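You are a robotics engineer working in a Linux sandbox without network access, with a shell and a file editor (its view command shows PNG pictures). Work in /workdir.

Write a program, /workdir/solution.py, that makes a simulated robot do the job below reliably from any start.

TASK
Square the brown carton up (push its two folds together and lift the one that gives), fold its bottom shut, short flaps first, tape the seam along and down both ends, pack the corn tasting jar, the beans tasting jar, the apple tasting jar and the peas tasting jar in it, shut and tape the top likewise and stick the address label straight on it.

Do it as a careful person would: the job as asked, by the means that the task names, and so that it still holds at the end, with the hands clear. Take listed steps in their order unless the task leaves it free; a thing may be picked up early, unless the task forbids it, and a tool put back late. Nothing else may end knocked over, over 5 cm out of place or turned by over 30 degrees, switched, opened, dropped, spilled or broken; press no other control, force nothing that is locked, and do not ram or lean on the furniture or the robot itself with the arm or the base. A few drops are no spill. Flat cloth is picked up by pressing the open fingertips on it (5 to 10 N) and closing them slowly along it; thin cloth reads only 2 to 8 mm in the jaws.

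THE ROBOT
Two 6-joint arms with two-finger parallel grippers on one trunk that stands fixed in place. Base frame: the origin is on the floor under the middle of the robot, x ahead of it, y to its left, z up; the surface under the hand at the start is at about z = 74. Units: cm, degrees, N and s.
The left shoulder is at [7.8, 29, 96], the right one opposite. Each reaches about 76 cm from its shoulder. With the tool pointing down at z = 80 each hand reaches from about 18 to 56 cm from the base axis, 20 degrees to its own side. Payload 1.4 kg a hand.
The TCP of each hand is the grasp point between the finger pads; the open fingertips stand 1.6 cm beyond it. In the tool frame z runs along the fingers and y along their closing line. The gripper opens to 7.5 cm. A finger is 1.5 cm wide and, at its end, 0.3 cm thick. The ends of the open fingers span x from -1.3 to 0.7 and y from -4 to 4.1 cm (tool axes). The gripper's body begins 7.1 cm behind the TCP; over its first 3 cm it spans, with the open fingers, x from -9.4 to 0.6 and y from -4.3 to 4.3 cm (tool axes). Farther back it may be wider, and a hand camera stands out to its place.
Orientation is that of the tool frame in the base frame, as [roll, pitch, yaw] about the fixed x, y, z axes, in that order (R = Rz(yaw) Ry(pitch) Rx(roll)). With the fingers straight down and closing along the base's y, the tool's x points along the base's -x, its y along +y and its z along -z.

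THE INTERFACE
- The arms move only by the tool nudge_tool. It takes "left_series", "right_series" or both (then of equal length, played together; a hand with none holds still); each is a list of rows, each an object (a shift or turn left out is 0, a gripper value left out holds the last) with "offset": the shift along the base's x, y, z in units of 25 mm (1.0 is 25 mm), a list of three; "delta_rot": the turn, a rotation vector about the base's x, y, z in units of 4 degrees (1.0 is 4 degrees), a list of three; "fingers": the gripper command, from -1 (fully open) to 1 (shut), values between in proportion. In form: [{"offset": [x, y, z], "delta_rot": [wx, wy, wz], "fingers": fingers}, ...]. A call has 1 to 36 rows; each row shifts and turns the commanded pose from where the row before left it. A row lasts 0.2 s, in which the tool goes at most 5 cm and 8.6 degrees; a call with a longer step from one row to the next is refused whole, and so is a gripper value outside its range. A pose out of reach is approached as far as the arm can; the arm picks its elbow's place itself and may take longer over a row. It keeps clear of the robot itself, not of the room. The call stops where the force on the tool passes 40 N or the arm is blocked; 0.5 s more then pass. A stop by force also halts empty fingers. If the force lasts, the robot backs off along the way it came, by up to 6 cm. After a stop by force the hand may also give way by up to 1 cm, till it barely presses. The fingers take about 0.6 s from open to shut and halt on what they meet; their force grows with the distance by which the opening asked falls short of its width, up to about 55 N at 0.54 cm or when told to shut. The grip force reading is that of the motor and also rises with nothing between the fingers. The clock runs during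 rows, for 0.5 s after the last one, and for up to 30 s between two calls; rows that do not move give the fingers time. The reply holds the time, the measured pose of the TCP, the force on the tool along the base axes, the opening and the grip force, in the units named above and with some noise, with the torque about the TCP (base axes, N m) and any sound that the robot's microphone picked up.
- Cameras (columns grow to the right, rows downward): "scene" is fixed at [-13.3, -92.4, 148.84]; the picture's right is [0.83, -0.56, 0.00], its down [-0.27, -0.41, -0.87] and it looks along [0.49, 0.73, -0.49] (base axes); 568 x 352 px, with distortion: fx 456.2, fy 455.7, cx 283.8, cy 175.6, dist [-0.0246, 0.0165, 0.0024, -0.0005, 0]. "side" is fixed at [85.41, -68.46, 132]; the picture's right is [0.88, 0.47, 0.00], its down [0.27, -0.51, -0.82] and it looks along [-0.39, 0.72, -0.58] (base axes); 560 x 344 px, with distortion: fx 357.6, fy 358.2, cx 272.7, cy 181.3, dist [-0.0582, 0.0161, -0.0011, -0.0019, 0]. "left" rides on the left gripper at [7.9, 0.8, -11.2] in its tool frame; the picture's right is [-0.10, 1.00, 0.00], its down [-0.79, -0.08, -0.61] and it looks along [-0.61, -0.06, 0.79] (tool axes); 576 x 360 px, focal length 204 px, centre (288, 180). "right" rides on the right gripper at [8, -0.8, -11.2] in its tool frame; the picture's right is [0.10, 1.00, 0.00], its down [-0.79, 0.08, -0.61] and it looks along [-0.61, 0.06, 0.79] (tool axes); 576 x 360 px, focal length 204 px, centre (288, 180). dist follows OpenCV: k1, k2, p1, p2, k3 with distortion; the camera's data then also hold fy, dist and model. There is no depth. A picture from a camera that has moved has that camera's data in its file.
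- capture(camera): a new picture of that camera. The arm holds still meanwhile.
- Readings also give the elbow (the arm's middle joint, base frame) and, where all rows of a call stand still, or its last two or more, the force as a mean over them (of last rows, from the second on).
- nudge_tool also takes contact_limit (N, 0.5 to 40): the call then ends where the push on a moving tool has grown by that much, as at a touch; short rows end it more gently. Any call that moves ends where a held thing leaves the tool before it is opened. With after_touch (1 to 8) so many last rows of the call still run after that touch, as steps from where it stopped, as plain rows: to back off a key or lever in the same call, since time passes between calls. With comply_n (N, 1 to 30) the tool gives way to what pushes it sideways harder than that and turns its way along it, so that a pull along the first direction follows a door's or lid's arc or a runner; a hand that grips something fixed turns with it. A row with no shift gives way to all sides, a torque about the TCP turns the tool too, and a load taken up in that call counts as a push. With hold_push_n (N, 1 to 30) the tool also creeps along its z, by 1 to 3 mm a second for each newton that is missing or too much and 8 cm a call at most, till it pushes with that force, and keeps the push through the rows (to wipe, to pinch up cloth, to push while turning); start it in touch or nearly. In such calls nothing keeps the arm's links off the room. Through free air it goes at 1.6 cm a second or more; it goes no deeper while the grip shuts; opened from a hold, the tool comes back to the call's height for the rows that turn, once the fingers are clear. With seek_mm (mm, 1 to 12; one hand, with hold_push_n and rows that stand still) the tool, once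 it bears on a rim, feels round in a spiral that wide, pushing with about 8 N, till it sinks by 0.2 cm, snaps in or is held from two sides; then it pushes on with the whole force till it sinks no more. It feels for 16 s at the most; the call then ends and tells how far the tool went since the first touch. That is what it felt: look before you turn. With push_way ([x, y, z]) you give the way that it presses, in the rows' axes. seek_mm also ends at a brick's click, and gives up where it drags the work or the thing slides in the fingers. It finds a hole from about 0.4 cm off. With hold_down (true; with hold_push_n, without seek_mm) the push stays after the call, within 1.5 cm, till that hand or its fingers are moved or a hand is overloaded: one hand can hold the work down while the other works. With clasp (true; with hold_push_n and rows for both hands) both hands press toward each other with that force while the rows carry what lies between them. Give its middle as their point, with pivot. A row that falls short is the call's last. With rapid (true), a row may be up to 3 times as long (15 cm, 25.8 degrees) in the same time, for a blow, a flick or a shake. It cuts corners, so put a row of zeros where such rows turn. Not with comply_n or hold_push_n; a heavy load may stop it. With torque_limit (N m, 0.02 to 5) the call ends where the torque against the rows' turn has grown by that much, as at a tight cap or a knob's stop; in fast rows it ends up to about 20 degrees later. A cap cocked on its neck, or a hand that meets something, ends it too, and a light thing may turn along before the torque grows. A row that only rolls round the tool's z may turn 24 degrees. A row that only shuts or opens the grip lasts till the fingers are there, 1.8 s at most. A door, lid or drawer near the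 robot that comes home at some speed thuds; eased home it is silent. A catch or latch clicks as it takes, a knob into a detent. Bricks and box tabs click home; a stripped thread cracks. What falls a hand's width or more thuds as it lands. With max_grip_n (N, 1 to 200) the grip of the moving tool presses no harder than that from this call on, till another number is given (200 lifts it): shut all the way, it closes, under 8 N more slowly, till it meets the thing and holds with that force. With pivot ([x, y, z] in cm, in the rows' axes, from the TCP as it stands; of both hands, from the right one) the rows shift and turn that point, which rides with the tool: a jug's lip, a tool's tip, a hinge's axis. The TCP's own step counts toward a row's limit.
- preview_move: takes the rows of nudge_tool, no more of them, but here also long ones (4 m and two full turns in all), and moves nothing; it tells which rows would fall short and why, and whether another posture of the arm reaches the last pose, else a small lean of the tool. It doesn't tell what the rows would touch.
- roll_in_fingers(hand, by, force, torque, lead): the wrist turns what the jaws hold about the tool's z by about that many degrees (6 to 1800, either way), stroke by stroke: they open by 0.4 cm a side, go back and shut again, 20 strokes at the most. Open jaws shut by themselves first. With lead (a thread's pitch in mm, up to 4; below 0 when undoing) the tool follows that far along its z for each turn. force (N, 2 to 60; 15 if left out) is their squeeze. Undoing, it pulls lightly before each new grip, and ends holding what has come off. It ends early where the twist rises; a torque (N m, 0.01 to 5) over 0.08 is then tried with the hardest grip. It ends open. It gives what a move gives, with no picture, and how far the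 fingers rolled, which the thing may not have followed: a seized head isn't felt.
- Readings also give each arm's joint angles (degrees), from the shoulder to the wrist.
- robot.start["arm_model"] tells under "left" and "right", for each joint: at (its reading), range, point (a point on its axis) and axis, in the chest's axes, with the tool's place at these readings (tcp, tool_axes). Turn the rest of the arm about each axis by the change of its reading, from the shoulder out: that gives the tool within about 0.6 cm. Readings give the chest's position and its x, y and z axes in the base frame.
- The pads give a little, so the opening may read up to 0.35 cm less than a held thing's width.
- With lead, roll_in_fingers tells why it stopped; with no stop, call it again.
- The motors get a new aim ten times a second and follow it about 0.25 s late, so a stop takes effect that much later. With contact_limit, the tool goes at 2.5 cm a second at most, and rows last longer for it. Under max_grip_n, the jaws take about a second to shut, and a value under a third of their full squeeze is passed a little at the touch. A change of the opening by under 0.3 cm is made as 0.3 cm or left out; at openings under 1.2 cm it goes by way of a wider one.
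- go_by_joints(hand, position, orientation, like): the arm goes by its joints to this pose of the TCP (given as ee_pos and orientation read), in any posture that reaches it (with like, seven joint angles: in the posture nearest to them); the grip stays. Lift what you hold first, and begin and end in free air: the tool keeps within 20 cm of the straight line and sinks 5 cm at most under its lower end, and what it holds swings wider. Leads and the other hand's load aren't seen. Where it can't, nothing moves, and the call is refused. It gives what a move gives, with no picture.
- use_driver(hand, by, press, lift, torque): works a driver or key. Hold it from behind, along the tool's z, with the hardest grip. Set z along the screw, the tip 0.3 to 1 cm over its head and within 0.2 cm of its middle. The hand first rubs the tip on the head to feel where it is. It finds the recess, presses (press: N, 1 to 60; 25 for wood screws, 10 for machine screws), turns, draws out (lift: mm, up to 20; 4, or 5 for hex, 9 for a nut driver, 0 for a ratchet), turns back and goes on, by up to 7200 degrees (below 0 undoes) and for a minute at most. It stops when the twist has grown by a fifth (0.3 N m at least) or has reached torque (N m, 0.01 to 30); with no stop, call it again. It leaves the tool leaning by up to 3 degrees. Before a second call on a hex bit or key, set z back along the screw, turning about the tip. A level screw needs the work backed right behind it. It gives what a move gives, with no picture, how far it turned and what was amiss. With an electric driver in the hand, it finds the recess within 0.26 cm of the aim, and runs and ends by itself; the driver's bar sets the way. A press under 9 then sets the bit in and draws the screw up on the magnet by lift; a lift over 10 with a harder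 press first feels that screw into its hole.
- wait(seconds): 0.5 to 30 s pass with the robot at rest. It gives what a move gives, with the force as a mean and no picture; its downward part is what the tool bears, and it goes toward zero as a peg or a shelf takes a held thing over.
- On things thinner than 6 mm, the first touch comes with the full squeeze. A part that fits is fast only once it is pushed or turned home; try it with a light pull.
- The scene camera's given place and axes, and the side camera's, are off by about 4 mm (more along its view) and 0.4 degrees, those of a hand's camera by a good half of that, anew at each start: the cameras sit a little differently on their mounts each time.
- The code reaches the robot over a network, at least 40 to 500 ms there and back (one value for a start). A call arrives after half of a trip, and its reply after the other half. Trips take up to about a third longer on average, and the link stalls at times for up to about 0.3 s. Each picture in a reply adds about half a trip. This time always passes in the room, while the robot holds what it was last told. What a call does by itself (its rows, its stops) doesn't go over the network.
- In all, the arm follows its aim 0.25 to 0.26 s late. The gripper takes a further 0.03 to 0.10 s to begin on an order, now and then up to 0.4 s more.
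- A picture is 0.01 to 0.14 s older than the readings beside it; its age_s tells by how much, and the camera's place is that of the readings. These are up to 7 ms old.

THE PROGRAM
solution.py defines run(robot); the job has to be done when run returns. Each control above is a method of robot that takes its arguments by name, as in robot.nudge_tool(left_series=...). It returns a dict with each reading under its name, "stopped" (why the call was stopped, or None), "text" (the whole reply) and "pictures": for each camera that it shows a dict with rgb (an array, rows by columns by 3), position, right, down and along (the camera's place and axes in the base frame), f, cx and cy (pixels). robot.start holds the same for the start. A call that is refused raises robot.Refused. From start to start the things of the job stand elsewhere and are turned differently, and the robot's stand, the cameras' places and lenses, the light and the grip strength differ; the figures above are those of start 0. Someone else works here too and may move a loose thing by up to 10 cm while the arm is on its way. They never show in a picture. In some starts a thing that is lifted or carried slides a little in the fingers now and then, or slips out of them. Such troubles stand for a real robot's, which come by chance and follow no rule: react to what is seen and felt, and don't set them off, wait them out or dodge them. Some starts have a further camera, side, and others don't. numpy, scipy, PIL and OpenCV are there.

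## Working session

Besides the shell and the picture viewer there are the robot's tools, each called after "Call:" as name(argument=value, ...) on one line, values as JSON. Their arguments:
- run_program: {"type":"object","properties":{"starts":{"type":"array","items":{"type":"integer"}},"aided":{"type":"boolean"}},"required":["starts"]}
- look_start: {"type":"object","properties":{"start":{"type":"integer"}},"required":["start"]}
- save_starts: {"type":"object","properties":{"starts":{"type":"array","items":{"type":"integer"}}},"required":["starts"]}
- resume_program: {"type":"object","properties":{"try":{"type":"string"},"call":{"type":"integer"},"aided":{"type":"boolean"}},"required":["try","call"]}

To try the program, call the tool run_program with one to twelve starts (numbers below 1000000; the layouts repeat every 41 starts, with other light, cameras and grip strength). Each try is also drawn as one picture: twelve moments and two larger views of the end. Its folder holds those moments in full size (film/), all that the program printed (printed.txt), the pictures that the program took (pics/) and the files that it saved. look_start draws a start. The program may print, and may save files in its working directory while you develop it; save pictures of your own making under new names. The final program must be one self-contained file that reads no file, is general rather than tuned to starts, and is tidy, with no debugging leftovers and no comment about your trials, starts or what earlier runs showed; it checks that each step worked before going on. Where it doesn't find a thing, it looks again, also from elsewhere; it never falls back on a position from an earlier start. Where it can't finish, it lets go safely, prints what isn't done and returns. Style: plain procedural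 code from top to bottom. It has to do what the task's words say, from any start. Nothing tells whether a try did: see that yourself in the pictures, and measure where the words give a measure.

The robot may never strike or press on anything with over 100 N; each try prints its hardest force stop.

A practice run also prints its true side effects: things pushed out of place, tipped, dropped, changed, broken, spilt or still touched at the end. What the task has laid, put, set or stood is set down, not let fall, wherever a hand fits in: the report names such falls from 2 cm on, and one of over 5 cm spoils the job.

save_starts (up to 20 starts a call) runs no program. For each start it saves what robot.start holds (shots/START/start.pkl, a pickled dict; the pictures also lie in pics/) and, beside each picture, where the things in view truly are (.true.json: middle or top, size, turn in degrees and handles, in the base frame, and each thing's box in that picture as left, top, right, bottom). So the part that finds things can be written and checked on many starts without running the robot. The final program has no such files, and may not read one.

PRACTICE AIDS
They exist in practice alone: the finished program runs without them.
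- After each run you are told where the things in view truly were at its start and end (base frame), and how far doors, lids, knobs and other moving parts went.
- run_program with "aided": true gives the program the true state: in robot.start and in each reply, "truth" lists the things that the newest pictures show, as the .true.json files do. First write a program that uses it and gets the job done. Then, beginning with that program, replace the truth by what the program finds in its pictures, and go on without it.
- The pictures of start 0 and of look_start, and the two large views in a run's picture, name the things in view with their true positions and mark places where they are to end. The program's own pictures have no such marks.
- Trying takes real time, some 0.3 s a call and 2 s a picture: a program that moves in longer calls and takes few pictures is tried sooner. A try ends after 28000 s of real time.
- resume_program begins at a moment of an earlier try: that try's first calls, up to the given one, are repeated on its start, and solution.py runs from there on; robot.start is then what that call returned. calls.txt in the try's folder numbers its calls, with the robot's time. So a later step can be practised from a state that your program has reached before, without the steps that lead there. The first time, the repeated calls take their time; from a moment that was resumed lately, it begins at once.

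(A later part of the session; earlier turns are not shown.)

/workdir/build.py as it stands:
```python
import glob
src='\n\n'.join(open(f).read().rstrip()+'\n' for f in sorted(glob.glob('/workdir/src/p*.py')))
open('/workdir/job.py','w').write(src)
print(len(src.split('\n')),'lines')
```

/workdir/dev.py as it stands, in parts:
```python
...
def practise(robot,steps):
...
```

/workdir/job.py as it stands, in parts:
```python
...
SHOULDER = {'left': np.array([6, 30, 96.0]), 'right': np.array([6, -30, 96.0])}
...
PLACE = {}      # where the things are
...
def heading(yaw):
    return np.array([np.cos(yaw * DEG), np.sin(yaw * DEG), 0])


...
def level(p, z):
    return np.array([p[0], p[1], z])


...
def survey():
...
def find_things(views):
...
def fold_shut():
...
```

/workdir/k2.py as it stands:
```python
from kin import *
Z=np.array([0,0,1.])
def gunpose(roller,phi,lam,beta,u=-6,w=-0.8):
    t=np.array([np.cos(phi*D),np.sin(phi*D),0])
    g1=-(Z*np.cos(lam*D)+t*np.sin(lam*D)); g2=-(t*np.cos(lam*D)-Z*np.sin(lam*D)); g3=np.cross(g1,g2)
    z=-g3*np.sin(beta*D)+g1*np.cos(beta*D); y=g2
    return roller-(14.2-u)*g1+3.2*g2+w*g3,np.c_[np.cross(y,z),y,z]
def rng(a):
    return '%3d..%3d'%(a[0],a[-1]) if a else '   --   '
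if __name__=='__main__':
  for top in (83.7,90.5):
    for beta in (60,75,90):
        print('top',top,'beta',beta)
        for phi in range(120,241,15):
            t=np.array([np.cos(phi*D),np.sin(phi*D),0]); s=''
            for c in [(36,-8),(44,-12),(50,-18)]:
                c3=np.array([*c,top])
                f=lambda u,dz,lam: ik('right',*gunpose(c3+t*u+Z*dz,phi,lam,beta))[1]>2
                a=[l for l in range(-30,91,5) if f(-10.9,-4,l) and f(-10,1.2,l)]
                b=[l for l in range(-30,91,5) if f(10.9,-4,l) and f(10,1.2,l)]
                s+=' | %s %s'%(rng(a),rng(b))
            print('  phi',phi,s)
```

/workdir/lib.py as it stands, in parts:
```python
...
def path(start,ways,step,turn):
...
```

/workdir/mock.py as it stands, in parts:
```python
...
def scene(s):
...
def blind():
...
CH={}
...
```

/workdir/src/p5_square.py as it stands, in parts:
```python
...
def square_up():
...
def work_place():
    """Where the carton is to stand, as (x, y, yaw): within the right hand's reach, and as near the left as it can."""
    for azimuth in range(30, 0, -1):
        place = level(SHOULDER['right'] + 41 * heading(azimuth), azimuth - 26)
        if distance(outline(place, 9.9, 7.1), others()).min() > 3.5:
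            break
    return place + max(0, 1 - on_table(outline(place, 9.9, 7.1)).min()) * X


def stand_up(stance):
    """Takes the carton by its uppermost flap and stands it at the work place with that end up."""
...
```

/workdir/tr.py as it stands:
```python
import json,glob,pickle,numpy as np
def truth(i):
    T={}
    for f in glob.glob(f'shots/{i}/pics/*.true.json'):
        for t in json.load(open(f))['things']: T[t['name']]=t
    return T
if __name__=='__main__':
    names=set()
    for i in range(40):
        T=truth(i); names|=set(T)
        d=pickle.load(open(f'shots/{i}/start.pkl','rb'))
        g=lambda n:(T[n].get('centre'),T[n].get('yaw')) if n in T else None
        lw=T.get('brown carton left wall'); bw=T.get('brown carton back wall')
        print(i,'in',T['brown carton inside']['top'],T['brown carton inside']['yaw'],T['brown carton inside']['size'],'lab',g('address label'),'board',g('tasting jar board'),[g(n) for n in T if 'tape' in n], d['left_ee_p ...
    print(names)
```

```bash
cd /workdir; cat src/p2_see.py src/p3_fit.py; cat tmp/t.py tmp/t4.py
```

```text
# ---------------------------------------------------------------- pictures

CUBE = np.array(list(product((-1, 1), repeat=3)))


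def aim_views(views):
    """Sets where each picture was truly taken from."""
    for camera, fault in FAULT.items():
        own = [v for v in views if v['camera'] == camera]
        p, R, mount = np.zeros((len(own), 3)), [np.eye(3)] * len(own), fault
        if own and camera in HANDS:
            q, give = np.array([v['joints'] for v in own]).swapaxes(0, 1)
            p, R = frames(camera, q + misreading(camera, q, fault) - give)[:2]
            p, mount = p + fault[12:15], fault[6:12]
        turn = Rotation.from_rotvec(mount[:3], degrees=True).as_matrix()
        for v, origin, axes in zip(own, p, R):
            v['at'], v['axes'] = origin + axes @ (v['mount'][0] + mount[3:]), axes @ turn @ v['mount'][1]


def project(view, points):
    d = (points - view['at']) @ view['axes']
    x, y = np.moveaxis(d[..., :2] / np.maximum(d[..., 2:], 0.3), -1, 0)
    if view['dist'].any():
        k1, k2, p1, p2, k3 = view['dist']
        r = np.minimum(x * x + y * y, 1.5)
        s = 1 + r * (k1 + r * (k2 + r * k3))
        x, y = x * s + 2 * p1 * x * y + p2 * (r + 2 * x * x), y * s + p1 * (r + 2 * y * y) + 2 * p2 * x * y
    return np.stack([x, y], -1) * view['focus'] + view['centre']


def depth(view, points):
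    return (points - view['at']) @ view['axes'][:, 2]


def sample(image, pixels):
    flat = pixels.astype(np.float32).reshape(len(pixels), -1, 2)
    return cv2.remap(image, flat, None, cv2.INTER_LINEAR).reshape(pixels.shape[:-1] + image.shape[2:])


def arm_hulls(hand):
    """Sets of points whose hulls cover the arm and what it holds."""
    p, R, _, joints = frames(hand, true_joints(hand))
    half = reading(hand, 'grip_width') / 2
    finger = np.array([(0.8, -0.2, 1.8), (0.8, 0.5, 1.8), (-1.5, -0.2, 1.8), (-1.5, 0.6, 1.8), (0.8, -0.2, -7.1),
                       (0.8, 3.1, -7.1), (-9.4, -0.2, -6.5), (-9.4, 3.1, -7.1)]) + half * Y
    parts = [finger, finger * [1, -1, 1], CUBE * [5.1, max(half + 3, 4.5), 0.6] - [4.3, 0, 7.6],
             CUBE * [5.1, 4.5, 2] - [4.3, 0, 10], CUBE * [3.6, 3.6, 4.5] - [4.4, 0, 16],
             CUBE * [5, 2.4, 2] + [5.5, 0, -11.5]]
    if hand in HELD:
        balls = HELD[hand]['balls']
        parts.append((balls[:, None, :3] + 0.8 * CUBE * balls[:, None, 3:4]).reshape(-1, 3))
    links = [np.concatenate([a + 3.4 * CUBE, b + 3.4 * CUBE]) for a, b in zip(joints[1:4], joints[2:5])]
    return [hull + FAULT[hand][12:15] for hull in [p + part @ R.T for part in parts] + links]


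def look(camera):
    """Takes a picture. Its tone holds the logarithms of brightness, of red over green and of green over blue."""
    picture = LINK['robot'].capture(camera=camera)['pictures'][camera]
    at = np.array(picture['position'], float)
    axes = Rotation.from_matrix(np.c_[picture['right'], picture['down'], picture['along']]).as_matrix()
    red, green, blue = cv2.split(np.log(cv2.GaussianBlur(picture['rgb'].astype(np.float32), (0, 0), 0.6) + 12))
    view = {'camera': camera, 'rgb': picture['rgb'], 'mount': (at, axes),
            'focus': np.array([picture['f'], picture.get('fy', picture['f'])]),
            'centre': np.array([picture['cx'], picture['cy']]) - 0.5,
            'dist': np.array(picture.get('dist', np.zeros(5)), float),
            'tone': cv2.merge([green, 3 * (red - green), 1.5 * (green - blue)]),
            'clear': np.full(red.shape, 999, np.float32)}
    if camera in HANDS:
        p, R = read_pose(camera)
        q = joints_for(camera, p, R)[0]
        view['mount'] = (at - p) @ R, R.T @ axes
        view['joints'] = q, q + misreading(camera, q, FAULT[camera]) - true_joints(camera)
    aim_views([view])
    for hull in arm_hulls('left') + arm_hulls('right'):
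        ahead = depth(view, hull)
        if ahead.min() > 0.3:
            outline = cv2.convexHull(np.clip(project(view, hull), -9000, 9000).astype(np.int32))
            covered = cv2.fillConvexPoly(np.zeros(red.shape, np.uint8), outline, 1) > 0
            view['clear'][covered] = np.minimum(view['clear'][covered], ahead.mean())
    return view


def fixed_views():
    return [look(camera) for camera in ('scene', 'side') if camera in LINK['cameras']]
# ---------------------------------------------------------------- shapes and their edges in the pictures

def pieces(corners, counts):
    """A line through the corners, cut into so many pieces a side."""
    corners = np.asarray(corners, float)
    sides = zip(corners, corners[1:], np.broadcast_to(counts, len(corners) - 1))
    points = np.concatenate([np.linspace(a, b, n, endpoint=False) for a, b, n in sides] + [corners[-1:]])
    return np.stack([points[:-1], points[1:]], 1)


def joined(shapes):
    """A shape is a pair: pieces of its edges, and the rectangles (corner, side, side) that may hide them."""
    return tuple(np.concatenate(part) for part in zip(*shapes))


def placed(shape, origin, axes):
    return shape[0] @ axes.T + origin, shape[1] @ axes.T + np.outer(X, origin)


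def ring(middle, radius, count=12):
    return pieces([middle + radius * heading(a) for a in np.linspace(0, 360, count + 1)], 1), np.zeros((0, 3, 3))


def block(middle, half):
    middle, sides = np.asarray(middle, float), np.diag(half)
    square = np.array([(1, 1, 0), (-1, 1, 0), (-1, -1, 0), (1, -1, 0), (1, 1, 0)])
    counts = [max(2, int(0.8 * half[k % 2])) for k in range(4)]
    edges = [pieces(middle + (square + s * Z) * half, counts) for s in ((1, -1) if half[2] > 0.1 else (1,))]
    if half[2] > 1.5:
        edges += [pieces(middle + np.array([c - Z, c + Z]) * half, 3) for c in square[:4]]
    faces = [[middle + s * sides[k] - sides[k - 1] - sides[k - 2], 2 * sides[k - 1], 2 * sides[k - 2]]
             for k in range(3) for s in (1, -1)]
    return np.concatenate(edges), np.array(faces)


def unblocked(eye, points, faces):
    corner, a, b = faces.swapaxes(0, 1)
    normal, ray = unit(np.cross(a, b)), points - eye
    t = dot(corner - eye, normal) / (ray @ normal.T + 1e-9)
    hit = eye + t[..., None] * ray[:, None] - corner
    inside = np.maximum(np.abs(dot(hit, a) / dot(a, a) - 0.5), np.abs(dot(hit, b) / dot(b, b) - 0.5)) < 0.5
    return ~((t > 0) & (t < 1) & inside & (np.abs(dot(points[:, None] - corner, normal)) > 0.1)).any(1)


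def profiles(view, shape, span):
    """For the edge pieces in sight: their numbers, their normals, and the picture's edge strength along these."""
    edges, faces = shape
    middles = edges.mean(1)
    pixels, ahead = project(view, middles), depth(view, middles)
    run = np.diff(project(view, edges), axis=1)[:, 0]
    inside = (pixels > 0).all(1) & (pixels < view['clear'].shape[::-1]).all(1)
    seen = np.flatnonzero(inside & (ahead > 3) & (norm(run) > 2) & unblocked(view['at'], middles, faces))
    along, length = unit(run[seen]), np.minimum(norm(run[seen]), 14)[:, None]
    normal = along[:, ::-1] * [-1, 1]
    if not len(seen):
        return seen, normal, np.zeros((0, 2 * span + 1))
    line = pixels[seen, None] + np.arange(-span - 4, span + 5)[:, None] * normal[:, None]
    strip = line[:, :, None] + np.linspace(-0.45, 0.45, 7)[:, None] * (length * along)[:, None, None]
    tone = sample(view['tone'], strip).mean(2)
    free = ~maximum_filter1d(sample(view['clear'], line) < ahead[seen, None], 9, axis=1)[:, 4:-4]
    step = norm(tone[:, 2:] - tone[:, :-2])
    step = np.maximum(step[:, 3:-3] - 0.8 * np.minimum(step[:, :-6], step[:, 6:]) - 0.012, 0) * free
    peak = maximum_filter1d(step, 5, axis=1)
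    strength = step ** 2 / (peak + 1e-6) / (peak + 0.06) * np.sqrt(length / 14)
    keep = free.mean(1) > 0.3
    return seen[keep], normal[keep], strength[keep]


def best_shift(strength, slopes, start, scale):
    """The change of the parameters, in their spreads, that lays the most pieces on edges, and the share that do."""
    rows = np.arange(len(strength), dtype=np.float32)
    blurred = {w: gaussian_filter1d(maximum_filter1d(strength, w), 0.35 * w + 0.2).astype(np.float32)
               for w in (1, 3, 5, 9)}

    def worth(width, shifts):
        columns = (shifts @ slopes.T + strength.shape[1] // 2).astype(np.float32)
        hits = cv2.remap(blurred[width], columns, np.tile(rows, (len(shifts), 1)), cv2.INTER_LINEAR)
        return hits.sum(1) - 0.5 * dot(start + shifts, start + shifts)

    found = []
    for widest in (9, 5, 3):
        mean, spread = np.zeros(len(start)), np.eye(len(start)) * scale ** 2
        for turn in range(16):
            shifts = RNG.multivariate_normal(mean, spread, 1500 if turn < 3 else 400)
            pixels = np.sqrt(dot(slopes @ spread, slopes).mean())
            width = 1 if pixels < 1.5 or turn > 12 else min(widest, 3 if pixels < 4 else 5 if pixels < 9 else 9)
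            best = shifts[np.argsort(-worth(width, shifts))[:40]]
            mean, spread = best.mean(0), 0.75 * np.cov(best.T) + 0.2 * spread
        found.append(mean)
    shift = found[np.argmax(worth(1, np.array(found)))]
    return shift, worth(3, shift[None])[0] / (len(strength) + 4)


def fit(views, model, guess, spread, scales=(1, 0.4, 0.12)):
    """The parameters near the guess that lay the model's edges on those in the pictures, and how well (0 to 1)."""
    x, steps = np.array(guess, float), np.diag(spread)[np.nonzero(spread)]
    gone = np.zeros(len(steps))
    for scale in scales:
        shape = model(x)
        middles = shape[0].mean(1)
        varied = np.array([model(x + 0.05 * step)[0].mean(1) for step in steps])
        strength, slopes = [], []
        for view in views:
            seen, normal, profile = profiles(view, shape, int(10 + 50 * scale))
            strength.append(profile)
            slopes.append(dot(project(view, varied[:, seen]) - project(view, middles[seen]), normal).T / 0.05)
        if sum(map(len, strength)) < 8:
            return x, 0
        shift, score = best_shift(np.concatenate(strength), np.concatenate(slopes), gone, scale)
        x, gone = x + shift @ steps, gone + shift
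    return x, score


# ---------------------------------------------------------------- calibration

ARM_SPREAD = [0.5, 0.5, 0.5, 2.5, 2, 2] + [0.25] * 3 + [0.2] * 3 + [0.6, 0.4, 0.4] + [0.4, 0.6]
FAULT_SPREAD = np.array(2 * ARM_SPREAD + [0.4] * 12)


def match_features(views):
    """Spots seen in two pictures: the pictures' numbers and the rays to the spot in each camera's axes."""
    sift = cv2.SIFT_create(900, contrastThreshold=0.015)
    rays, marks, pairs, paired = [], [], [], []
    for view in views:
        mask = cv2.erode((view['clear'] > 900).astype(np.uint8), np.ones((9, 9)))
        spots, mark = sift.detectAndCompute(cv2.cvtColor(view['rgb'], cv2.COLOR_RGB2GRAY), mask)
        need(len(spots) > 2, 'the %s camera shows nothing' % view['camera'])
        flat = (np.array([[s.pt] for s in spots]) - 0.25 - view['centre']) / view['focus']
        rays.append(unit(np.c_[cv2.undistortPoints(flat, np.eye(3), view['dist'])[:, 0], np.ones(len(spots))]))
        marks.append(np.sqrt(mark / mark.sum(1, keepdims=True)))
    for a, b in combinations(range(len(views)), 2):
        unlike = 1 - marks[a] @ marks[b].T
        partner, two = unlike.argmin(1), np.partition(unlike, 1, axis=1)
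        sure = (two[:, 0] < 0.55 * two[:, 1]) & (unlike.argmin(0)[partner] == np.arange(len(partner)))
        pairs += [(a, b)] * sure.sum()
        paired.append(np.stack([rays[a][sure], rays[b][partner[sure]]], 1))
    return np.array(pairs), np.concatenate(paired)


def sight_lines(views, matches):
    pairs, rays = matches
    at, axes = np.array([v['at'] for v in views]), np.array([v['axes'] for v in views])
    return at[pairs.T], np.einsum('knij,nkj->kni', axes[pairs.T], rays)


def mismatch(views, matches):
    """By how many degrees the two sight lines to each spot miss each other."""
    at, (a, b) = sight_lines(views, matches)
    base = at[1] - at[0]
    slack = np.hypot(norm(np.cross(a, np.cross(b, base))), norm(np.cross(b, np.cross(base, a))))
    return dot(base, np.cross(a, b)) / (slack + 1e-9) / DEG


def adjust(views, misfit, tolerances, x=(), spread=()):
    """Sets the faults of arms and cameras, and the parameters x, so that the misfit (degrees) is least."""
    def errors(values):
        FAULT.update(zip(FAULT, np.split(values[:46], [17, 34, 40])))
        aim_views(views)
        return misfit(values[46:])

    values = np.concatenate([*FAULT.values(), x])
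    prior, spread = np.r_[np.zeros(46), x], np.r_[FAULT_SPREAD, spread]
    for turn, tolerance in enumerate(tolerances):
        error = errors(values)
        if turn % 4 == 0:
            slopes = np.array([errors(values + 0.01 * step) - error for step in np.eye(len(values))]) / 0.01
        weighted = slopes / (2 * tolerance * (1 + (error / tolerance / 1.5) ** 2)) ** 2
        values = values - np.linalg.solve(weighted @ slopes.T + np.diag(spread ** -2.0),
                                          weighted @ error + (values - prior) / spread ** 2)
    errors(values)
    return values[46:]
import sys; sys.path.insert(0,'/workdir')
from mock import *
blind()
for s in map(int,sys.argv[1:]) if sys.argv[1:] else range(40):
    scene(s); CH.clear(); p=PLACE['flat carton']; t=time.time(); e=''
    try: square_up(); stand_up('on legs')
    except RuntimeError as x: e=str(x)+str([f.name+':%d'%f.lineno for f in traceback.extract_tb(x.__traceback__)[1:-1]])
    print(s,(PLACE['flat carton']-p).round().astype(int),'%ds'%(time.time()-t),*['%s%s%.1f'%(k[:3],str(v[0]).replace(' ',''),v[1]) for k,v in CH.items() if v[1]<1.2],e,end='\n' if e else '| ')
import sys; sys.path.insert(0,'/workdir')
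from mock import *
blind()
for s,dy in ((9,0),(9,-14),(21,0),(37,0)):
  for st in ('on legs','upright'):
    scene(s); del SOLID['flat carton']; note_carton(np.r_[work_place()+dy*Z,90,0,0,0,0],st); L=[]; c0=job.choose
    def ch(*a,**k):
        r=c0(*a,**k); L.append(r); return r
    job.choose=ch; e=''
    try: fold_shut()
    except RuntimeError as x: e=str(x)+str([f.name+':%d'%f.lineno for f in traceback.extract_tb(x.__traceback__)[1:-1]])
    job.choose=c0; print(s,dy,st,*['%s %.1f'%v for v in L[:2]+L[4::2]],e)
```

```bash
cd /workdir; cat tape.py; echo ------; cat flip.py; echo -----; cat pack.py
```

```text
from lib import *
from k2 import gunpose
def tape(O,yaw,top,leave,hold,dy=0.0,depth=3.6,lam0=19):
    "O middle, yaw: azimuth of the far end"
    f=dirn(yaw); side=np.cross(Z,f); phi=yaw+180; C=np.array([O[0],O[1],top])+dy*side
    p0,R0=gunpose(np.zeros(3),phi,0,60); arm=R0.T@(-p0); mass=R0.T@(Z*10+f*5-p0)
    def roller():
        p,R=pose('right'); d=p+R@arm-C; return np.array([d@f,d@side,d[2]])
    off=np.zeros(3)
    def G(s,z,lam,H=0,V=0):
        r=C+(s+off[0])*f+off[1]*side+(z+off[2])*Z; p,R=gunpose(r,phi,lam,60)
        return pressing('right',*pressing('right',p,R,4.3*Z,at=p+R@mass),H*f+V*Z,at=r)
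    tq=lambda: np.array(S['r']['right_wrist_torque'])@side
    def log(t): print(t,roller().round(1),'tq %.2f'%tq(),'Fz %d'%force('right')[2],'L %d'%force('left')[2],'rip'*heard('rip'),'snap'*heard('snap'))
    go('right',G(14,-depth,lam0),step=1,turn=3); go('right',G(13,-depth,lam0),step=0.3)
    off+=np.array([13,0,-depth])-roller(); print('off',off)
    go('right',G(13,-depth,lam0),step=0.3); t0=tq(); log('free')
    H=0
    go('right',G(11.1,-depth,lam0),step=0.3); log('at')
    for k in range(8):
        got=(t0-tq())/0.205
        if got>4.5 or H<-8: break
        H-=np.clip(5.2-got,1,2.5); go('right',G(11.1,-depth,lam0,H),step=0.3,turn=1); log('H%.1f'%H)
    go('right',G(11.1,-1,lam0,H,1.5),step=0.3); log('up'); wall=roller()[0]; z=-1
    for k in range(10):
        z+=0.4; go('right',G(11.1,z,lam0,H,1.5),step=0.4)
        if wall-roller()[0]>0.3: break
    log('z%.1f'%z); r=roller(); d=np.clip(wall-r[0],0,1.2); level=r[2]-np.sqrt(1.44-(1.2-d)**2); print('level',level,'wall',wall)
    off[2]+=level+0.35
    for k in range(3):
        go('right',G(wall-1,1.4,lam0,-3,-1),G(wall-2.2,1.3,lam0+1,-2,-5),G(wall-3.5,1.2,lam0+3,-1.5,-8),step=0.3,turn=1.5); log('over')
        if roller()[0]<wall-2: break
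        off[2]+=0.35
    else: raise RuntimeError('not over')
    leave(); s=wall-15.5
    go('right',G(s,1.2,47,-1.5,-8),step=0.4,turn=2); log('top')
    hold(); s-=1.5
    go('right',G(s,1.2,48,-1.5,-7),step=0.4,turn=2); log('top'); z0=roller()[2]
    for k in range(12):
        s-=0.5; go('right',G(s,1.2,48,-1.5,-7),step=0.5)
        if z0-roller()[2]>0.4: break
    log('s%.1f'%s); e=wall-22.2
    for k in range(3):
        r=roller(); off[0]+=0.7*(e-1.0-r[0]) if k else 0; off[2]+=0.7*(-2.4-r[2]) if k else 0
        go('right',G(e-1.0,-2.4,48),step=0.4,turn=1.5); log('low')
        if abs(roller()[2]+2.4)<0.4: break
    t0=tq(); H=0
    go('right',G(e,-2.4,48),step=0.3); log('at')
    for k in range(8):
        got=(tq()-t0)/0.16
        if got>4.5 or H>8: break
        H+=np.clip(5.2-got,1,2.5); go('right',G(e,-2.4,48,H,-1),step=0.3,turn=1); log('H%.1f'%H)
    go('right',G(e,-3.6,48,H,-1.5),step=0.3,turn=1.5); log('down')
    go('right',G(e,-5.0,48,H,-1.5),step=0.3,turn=1.5); log('down')
    for lam in range(45,26,-3):
        go('right',G(e,-5.0,lam,H-1,-1.5),step=0.4,turn=1.5); log('lam%d'%lam)
        if heard('snap'): break
    go('right',G(e,-5.0,lam),G(e-2.5,-5,lam),G(e-2.5,4,lam),step=0.8,turn=2); log('off')
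------
from lib import *
def paddle(h,O,yaw,th,gap=0,toe=11,ahead=2.5):
    f=dirn(yaw); s=np.cross(Z,f)*(1 if h=='left' else -1)
    d=f*np.sin(th*D)-Z*np.cos(th*D); z=d*np.cos(toe*D)-s*np.sin(toe*D); out=s*np.cos(toe*D)+d*np.sin(toe*D); y=out*(1 if h=='left' else -1)
    return O+s*(7.1+gap)+ahead*d-1.6*z+4.1*out,np.c_[np.cross(y,z),y,z],s
def quarter(O,yaw,O1,yaw1,F=8,th=80):
    def P(h,O,yaw,th,gap=0,F=0):
        p,R,s=paddle(h,O,yaw,th,gap); return pressing(h,p,R,-F*s,at=O+7.1*s)
    def mv(*ways,**kw): both([P('left',*w) for w in ways],[P('right',*w) for w in ways],**kw)
    jgo(left=[P('left',O+Z*6,yaw,th-15,4)],right=[P('right',O+Z*6,yaw,th-15,4)],f={'left':-1,'right':-1})
    mv((O,yaw,th,2),(O,yaw,th,0),step=1); print(brief('left'),brief('right'))
    mv((O,yaw,th,0,F),step=0.3,turn=1); print(brief('left'),brief('right'))
    hi=np.array([*O[:2],90.5]); h1=np.array([*O1[:2],88])
    mv((hi,yaw,th,0,F),step=1.2); carton('up')
    for a in range(0,90,30):
        mv(*[(hi+(h1-hi)*((a+t)/90)**2,yaw+(yaw1-yaw)*(a+t)/90,th-a-t,0,F) for t in range(5,31,5)],step=3,turn=7); print(brief('left'),brief('right')); O2=carton('t%d'%a)[0]
        if O2[2]<80: raise RuntimeError('lost')
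    mv((O1+Z*3,yaw1,th-90,0,F),(O1,yaw1,th-90,0,F),step=1); carton('down'); print(brief('left'),brief('right'))
    mv((O1,yaw1,th-90,0,0),step=0.4,turn=1.5); mv((O1,yaw1,th-90,3),(O1+Z*5,yaw1,th-65,4),step=1.5)
def carry(O,yaw,O1,yaw1,F=8,th=25):
    def P(h,O,yaw,gap=0,F=0):
        p,R,s=paddle(h,O,yaw,th,gap,ahead=1.5); return pressing(h,p,R,-F*s,at=O+7.1*s)
    def mv(*ways,**kw): both([P('left',*w) for w in ways],[P('right',*w) for w in ways],**kw)
    jgo(left=[P('left',O+Z*9,yaw,4)],right=[P('right',O+Z*9,yaw,4)],f={'left':-1,'right':-1})
    mv((O,yaw,2),(O,yaw,0),step=1.5); mv((O,yaw,0,F),step=0.4,turn=1.5)
    mv((O+Z*1.5,yaw,0,F),(O1+Z*1.5,yaw1,0,F),(O1,yaw1,0,F),step=1,turn=4)
    mv((O1,yaw1,0,0),step=0.4,turn=1.5); mv((O1,yaw1,3),(O1+Z*9,yaw1,4),step=1.5)
-----
from lib import *
def jar(n,cam='scene'):
    cap(cam); t=S['truth'].get(n) or SEEN[n]; return np.array(t['centre']),t['tilt']
def relay(n,spot):
    c,_=jar(n); p=np.array([c[0],c[1],79.6]); a=az(p-[6,30,0]); R=tool(a,0,pick('left',lambda r:[(p,tool(a,0,r)),(p+Z*8.5,tool(a,0,r))],[(r,) for r in range(-90,91,15)],w=7.5)[0])
    q=np.array([*spot,78.8]); R2=tool(az(q-[6,30,0]),0)
    jgo(left=[(p+Z*8,R)],f={'left':-1}); go('left',(p,R),step=1.5); grip('left',1,5); print('L grip',S['r']['left_grip_width'],end=' ')
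    go('left',(p+Z*8.5,R),step=2); print(force('left'),end=' '); jgo(left=[(q+Z*9,R2)]); go('left',(q+Z*2,R2),step=2); go('left',(q,R2),step=0.5); print(brief('left'))
    grip('left',-1,4); go('left',(q+Z*9,R2),step=2.5); jgo(left=[([29,43,96],tool(30,15))])
def place(n,O,yaw,sx,sy):
    c,_=jar(n); c=c if c[1]<20 else np.array([31,9,77.1]); p=np.array([c[0],c[1],c[2]+2.1]); R=tool(az(p-[6,-30,0]),0)
    jgo(right=[([30,-5,97],tool(45,10)),(p+Z*7,R@ry(0))],f={'right':-1}); go('right',(p,R),step=1.5); grip('right',1,5); print('R grip',S['r']['right_grip_width'],jar(n),end=' ')
    A=rz(yaw); roll=yaw+(90 if sy<0 else -80); Rs=tool(0,0,roll)
    mid=np.array([O[0],O[1],96.3])+A@[-3,sy*0.8,0]; slot=np.array([O[0],O[1],80.0])+A@[sx,sy,0]
    go('right',(p+Z*7,R),step=2); jgo(right=[([28,-2,96.5],tool(50,5)),(mid,tool(30,4,roll-30))])
    go('right',(mid-Z*7,Rs),(slot+Z*8,Rs),step=1.5); print(jar(n)); go('right',(slot+Z*2,Rs),step=1.2); go('right',(slot,Rs),step=0.5); print(brief('right'),end=' ')
    grip('right',-0.65,4); go('right',(slot+Z*8,Rs),(mid-Z*7,Rs),(mid-Z*3,Rs),step=2)
    c,t=jar(n); O2=carton('')[0]; print(n[:4],A.T@(c-O2),t)
    jgo(right=[([30,-20,97],tool(25,12))])
    return O2
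```

```bash
cd /workdir; python3 - <<'E'
import re
s=open('src/p5_square.py').read()
s=s.replace("place = level(SHOULDER['right'] + 41 * heading(azimuth), azimuth - 26)","place = level(SHOULDER['right'] + 41 * heading(azimuth), -30)")
open('src/p5_square.py','w').write(s)
E
python3 build.py; cat > tmp/t.py <<'E'
import sys; sys.path.insert(0,'/workdir')
from mock import *
blind()
for s in map(int,sys.argv[1:]) if sys.argv[1:] else range(40):
    scene(s); CH.clear(); p=PLACE['flat carton']; t=time.time(); e=''
    try: square_up(); stand_up('on legs'); fold_shut()
    except RuntimeError as x: e=str(x)+str([f.name+':%d'%f.lineno for f in traceback.extract_tb(x.__traceback__)[1:-1]])
    print(s,(PLACE['flat carton']-p).round().astype(int),PLACE['work'][:2].round(),'%ds'%(time.time()-t),*['%s%s%s%.1f'%(k[:3],k[-1],str(v[0]).replace(' ',''),v[1]) for k,v in CH.items() if v[1]<0.6],e,end='\n' if e else '| ')
E
time python3 tmp/t.py 9 21 0 36 37 19
```

```text
1380 lines
9 [0 1 0] [ 42. -10.] 4s | 21 [-3  3 58] [ 46. -24.] 20s squl(24,27)0.5 star(-12,-1,0,35,0.4)0.4 pusl(0,52,-30,90)0.6 | 0 [0 1 0] [ 44. -10.] 4s | 36 [-11   0 -60] [ 42. -10.] 5s | 37 [-11  -3  11] [ 46. -21.] 11s | 19 [-1  6  4] [ 46. -20.] 24s | 
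real	1m11.185s
user	1m10.245s
sys	0m1.060s
```

```bash
cd /workdir; cat > solution.py <<'E'
import sys; sys.path.insert(0,'/workdir')
from dev import *
def run(robot):
    practise(robot,[('found',lambda:find_things(survey())),('squared',square_up),('stood',lambda:stand_up('on legs')),('folded',fold_shut)])
E
echo ok
```

```text
ok
```

Call:
run_program(starts=[9,21], aided=true)

```text
start 9: the program ran to its end; ended at 222 s after 114 calls; force stops 0; side effects: gift back bottom is still touched; picture: runs/089_start9/film.png
truly, at the start (base frame, cm): corn tasting jar middle [33.4, 30.4, 77.9], turned -100.0 degrees; brown carton inside top [35.9, -7.3, 81.1], turned -117.0 degrees; beans tasting jar middle [31.9, 21.5, 77.9], turned -100.0 degrees; apple tasting jar middle [41.9, 28.9, 77.9], turned -100.0 degrees; peas tasting jar middle [40.4, 20.1, 77.9], turned -100.0 degrees; address label middle [51.4, 14.8, 81.5], turned -93.0 degrees; brown carton left bottom flap middle [33.9, -3.1, 74.8], turned to 0.0 degrees (shut 90.0, open 0.0); brown carton front bottom flap middle [32.3, -5.4, 74.2], turned to 0.0 degrees (shut 90.0, open 0.0); brown carton left wall middle [40.7, -6.6, 74.8], turned to 2.0 degrees (shut 90.0, open 0.0); brown carton back bottom flap middle [26.1, -17.4, 75.0], turned to 0.0 degrees (shut 90.0, open 0.0); brown carton right bottom flap middle [25.2, -20.1, 74.4], turned to -0.0 degrees (shut 90.0, open 0.0); brown carton back wall middle [33.3, -21.1, 75.0], turned to 178.0 degrees (shut 90.0, open 0.0); tasting jar board middle [36.9, 25.2, 74.4], turned -100.0 degrees; brown carton left top flap middle [47.4, -10.1, 74.8], turned to 0.0 degrees (shut 90.0, open 0.0); brown carton front top flap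 middle [46.5, -12.7, 74.2], turned to 0.0 degrees (shut 90.0, open 0.0); brown carton right wall middle [32.0, -23.6, 74.4], turned to 2.0 degrees (shut 90.0, open 0.0)
truly, at the end (base frame, cm): brown carton middle [27.0, -4.4, 85.4], turned -139.0 degrees; corn tasting jar middle [33.4, 30.4, 77.9], turned -100.0 degrees; brown carton inside top [31.5, -9.7, 89.4], turned -139.0 degrees; beans tasting jar middle [31.9, 21.5, 77.9], turned -100.0 degrees; apple tasting jar middle [41.9, 28.9, 77.9], turned -100.0 degrees; peas tasting jar middle [40.4, 20.1, 77.9], turned -100.0 degrees; address label middle [51.4, 14.8, 81.5], turned -93.0 degrees; brown carton left bottom flap middle [36.0, -4.9, 93.0], turned to 1.5 degrees (shut 90.0, open 0.0); brown carton back bottom flap middle [30.6, -18.0, 93.4], turned to -5.0 degrees (shut 90.0, open 0.0); brown carton back wall middle [30.4, -17.8, 85.4], turned to 117.3 degrees (shut 90.0, open 0.0); brown carton left wall middle [36.1, -4.9, 85.4], turned to 62.7 degrees (shut 90.0, open 0.0); brown carton front bottom flap middle [26.9, -4.4, 93.4], turned to -1.2 degrees (shut 90.0, open 0.0); brown carton right bottom flap middle [21.4, -17.3, 93.0], turned to 1.2 degrees (shut 90.0, open 0.0); brown carton right wall middle [21.3, -17.4, 85.4], turned to 62.7 degrees (shut 90.0, open 0.0); brown carton left top flap middle [36.1, -4.9, 77.8], turned to -0.2 degrees (shut 90.0, open 0.0); brown carton back top flap middle [30.4, -17.8, 77.4], turned to -0.4 degrees (shut 90.0, open 0.0)
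truly, parts that move: brown carton left bottom flap turns from 90 (shut) to 0 (open) degrees: 0 at the start, 0 to 4.1 on the way, 1.5 at the end; brown carton front bottom flap turns from 90 (shut) to 0 (open) degrees: 0 at the start, -1.5 to 0 on the way, -1.2 at the end; brown carton left wall turns from 90 (shut) to 0 (open) degrees: 2 at the start, 2 to 135 on the way, 62.7 at the end; brown carton back bottom flap turns from 90 (shut) to 0 (open) degrees: 0 at the start, -20.6 to 0 on the way, -5 at the end; brown carton right bottom flap turns from 90 (shut) to 0 (open) degrees: -0 at the start, -0 to 1.4 on the way, 1.2 at the end; brown carton back wall turns from 90 (shut) to 0 (open) degrees: 178 at the start, 45 to 178 on the way, 117.3 at the end; brown carton left top flap turns from 90 (shut) to 0 (open) degrees: 0 at the start, -0.2 to 0 on the way, -0.2 at the end; brown carton front top flap turns from 90 (shut) to 0 (open) degrees: 0 at the start, -0.1 to 1.3 on the way, 1 at the end
== found n46 t72
see 0.47 n71 t127 est 38.9 -10.7 y-117 s92 -1 -1 0 1 | true d0.0 -0.1 0.0 r0 0 0 s92 0 0 0 0
== squared n72 t129
see 0.51 n76 t132 est 38.9 -10.7 y-117 s91 -1 -1 -1 -3 | true d0.0 -0.1 0.0 r0 0 0 s92 0 0 0 0
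see 0.47 n90 t156 est 36.7 -7.4 y-27 s90 3 -3 -2 -1 | true d0.0 0.1 0.1 r0 0 1 s90 0 0 0 -5
== stood n91 t158
see 0.36 n100 t176 est 34.8 -7.6 y-13 s89 5 -3 100 -4 | true d2.4 -1.0 0.1 r0 0 1 s67 1 -2 1 -5
see 0.26 n112 t217 est 34.8 -7.6 y-13 s89 92 -3 92 -4 | true d-6.1 -3.5 0.1 r0 0 54 s62 2 -1 1 -5
FAILED folded n112 RuntimeError('the carton is not as it should be') [('see', 56), ('see_carton', 1036), ('need', 289)]
end n114 t217 est 34.8 -7.6 y-13 s89 92 -3 92 -4 | true d-6.1 -3.5 0.1 r0 0 54 s62 2 -1 1 -5

start 21: the program ran to its end; ended at 208 s after 105 calls; force stops 0; side effects: none; picture: runs/089_start21/film.png
truly, at the start (base frame, cm): corn tasting jar middle [35.7, 5.9, 77.9], turned -99.0 degrees; brown carton inside top [44.8, -22.8, 81.1], turned -123.0 degrees; beans tasting jar middle [34.4, -3.0, 77.9], turned -99.0 degrees; apple tasting jar middle [44.2, 4.6, 77.9], turned -99.0 degrees; peas tasting jar middle [42.9, -4.3, 77.9], turned -99.0 degrees; address label middle [54.8, 2.1, 81.5], turned -86.0 degrees; brown carton left bottom flap middle [43.3, -18.5, 74.8], turned to 0.0 degrees (shut 90.0, open 0.0); brown carton front bottom flap middle [41.4, -20.6, 74.2], turned to 0.0 degrees (shut 90.0, open 0.0); tasting jar board middle [39.3, 0.8, 74.4], turned -99.0 degrees; brown carton back bottom flap middle [34.1, -31.9, 75.0], turned to 0.0 degrees (shut 90.0, open 0.0); brown carton left wall middle [49.7, -22.7, 74.8], turned to 2.0 degrees (shut 90.0, open 0.0); brown carton right bottom flap middle [32.9, -34.5, 74.4], turned to -0.0 degrees (shut 90.0, open 0.0); brown carton back wall middle [40.8, -36.3, 75.0], turned to 178.0 degrees (shut 90.0, open 0.0); brown carton right wall middle [39.3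, -38.6, 74.4], turned to 2.0 degrees (shut 90.0, open 0.0); brown carton left top flap middle [56.0, -26.8, 74.8], turned to 0.0 degrees (shut 90.0, open 0.0); brown carton front top flap middle [54.9, -29.3, 74.2], turned to 0.0 degrees (shut 90.0, open 0.0)
truly, at the end (base frame, cm): brown carton middle [28.3, -35.7, 83.9], turned -96.0 degrees; corn tasting jar middle [35.7, 5.9, 77.9], turned -99.0 degrees; beans tasting jar middle [34.4, -3.0, 77.9], turned -99.0 degrees; apple tasting jar middle [44.2, 4.6, 77.9], turned -99.0 degrees; peas tasting jar middle [42.9, -4.3, 77.9], turned -99.0 degrees; address label middle [54.8, 2.1, 81.5], turned -86.0 degrees; brown carton right top flap middle [36.6, -29.8, 93.6], turned to -1.0 degrees (shut 90.0, open 0.0); brown carton right wall middle [29.0, -28.9, 93.5], turned to 90.9 degrees (shut 90.0, open 0.0); brown carton back top flap middle [37.7, -22.8, 83.9], turned to 0.0 degrees (shut 90.0, open 0.0); brown carton back wall middle [29.8, -21.9, 83.9], turned to 89.1 degrees (shut 90.0, open 0.0); brown carton right bottom flap middle [21.4, -28.1, 93.5], turned to 0.1 degrees (shut 90.0, open 0.0); brown carton back bottom flap middle [21.8, -21.0, 83.9], turned to 0.0 degrees (shut 90.0, open 0.0); brown carton front top flap middle [36.3, -36.5, 83.9], turned to 1.2 degrees (shut 90.0, open 0.0); brown carton front bottom flap middle [20.3, -34.8, 83.9], turned to 0.1 degrees (shut 90.0, open 0.0); brown carton left top flap middle [36.6, -29.5, 74.2], turned to 0.0 degrees (shut 90.0, open 0.0); brown carton left wall middle [29.0, -28.6, 74.2], turned to 90.9 degrees (shut 90.0, open 0.0)
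truly, parts that move: brown carton left bottom flap turns from 90 (shut) to 0 (open) degrees: 0 at the start, 0 to 0.4 on the way, 0.2 at the end; brown carton front bottom flap turns from 90 (shut) to 0 (open) degrees: 0 at the start, 0 to 0.1 on the way, 0.1 at the end; brown carton back bottom flap turns from 90 (shut) to 0 (open) degrees: 0 at the start, 0 to 0 on the way, 0 at the end; brown carton left wall turns from 90 (shut) to 0 (open) degrees: 2 at the start, 2 to 135 on the way, 90.9 at the end; brown carton right bottom flap turns from 90 (shut) to 0 (open) degrees: -0 at the start, -0 to 0.1 on the way, 0.1 at the end; brown carton back wall turns from 90 (shut) to 0 (open) degrees: 178 at the start, 45 to 178 on the way, 89.1 at the end; brown carton right wall turns from 90 (shut) to 0 (open) degrees: 2 at the start, 2 to 135 on the way, 90.9 at the end; brown carton left top flap turns from 90 (shut) to 0 (open) degrees: 0 at the start, 0 to 0.1 on the way, 0 at the end
== found n46 t70
see 0.20 n103 t202 est 42.2 -26.7 y-64 s84 0 0 0 0 | true d-13.2 -2.1 2.8 r-89 -15 -25 s90 0 0 0 ?
FAILED squared n103 RuntimeError('the carton is not as it should be') [('see', 56), ('see_carton', 1036), ('need', 289)]
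end n105 t202 est 42.2 -26.7 y-64 s84 0 0 0 0 | true d-13.2 -2.0 2.8 r-89 -15 -25 s90 0 0 0 ?
```

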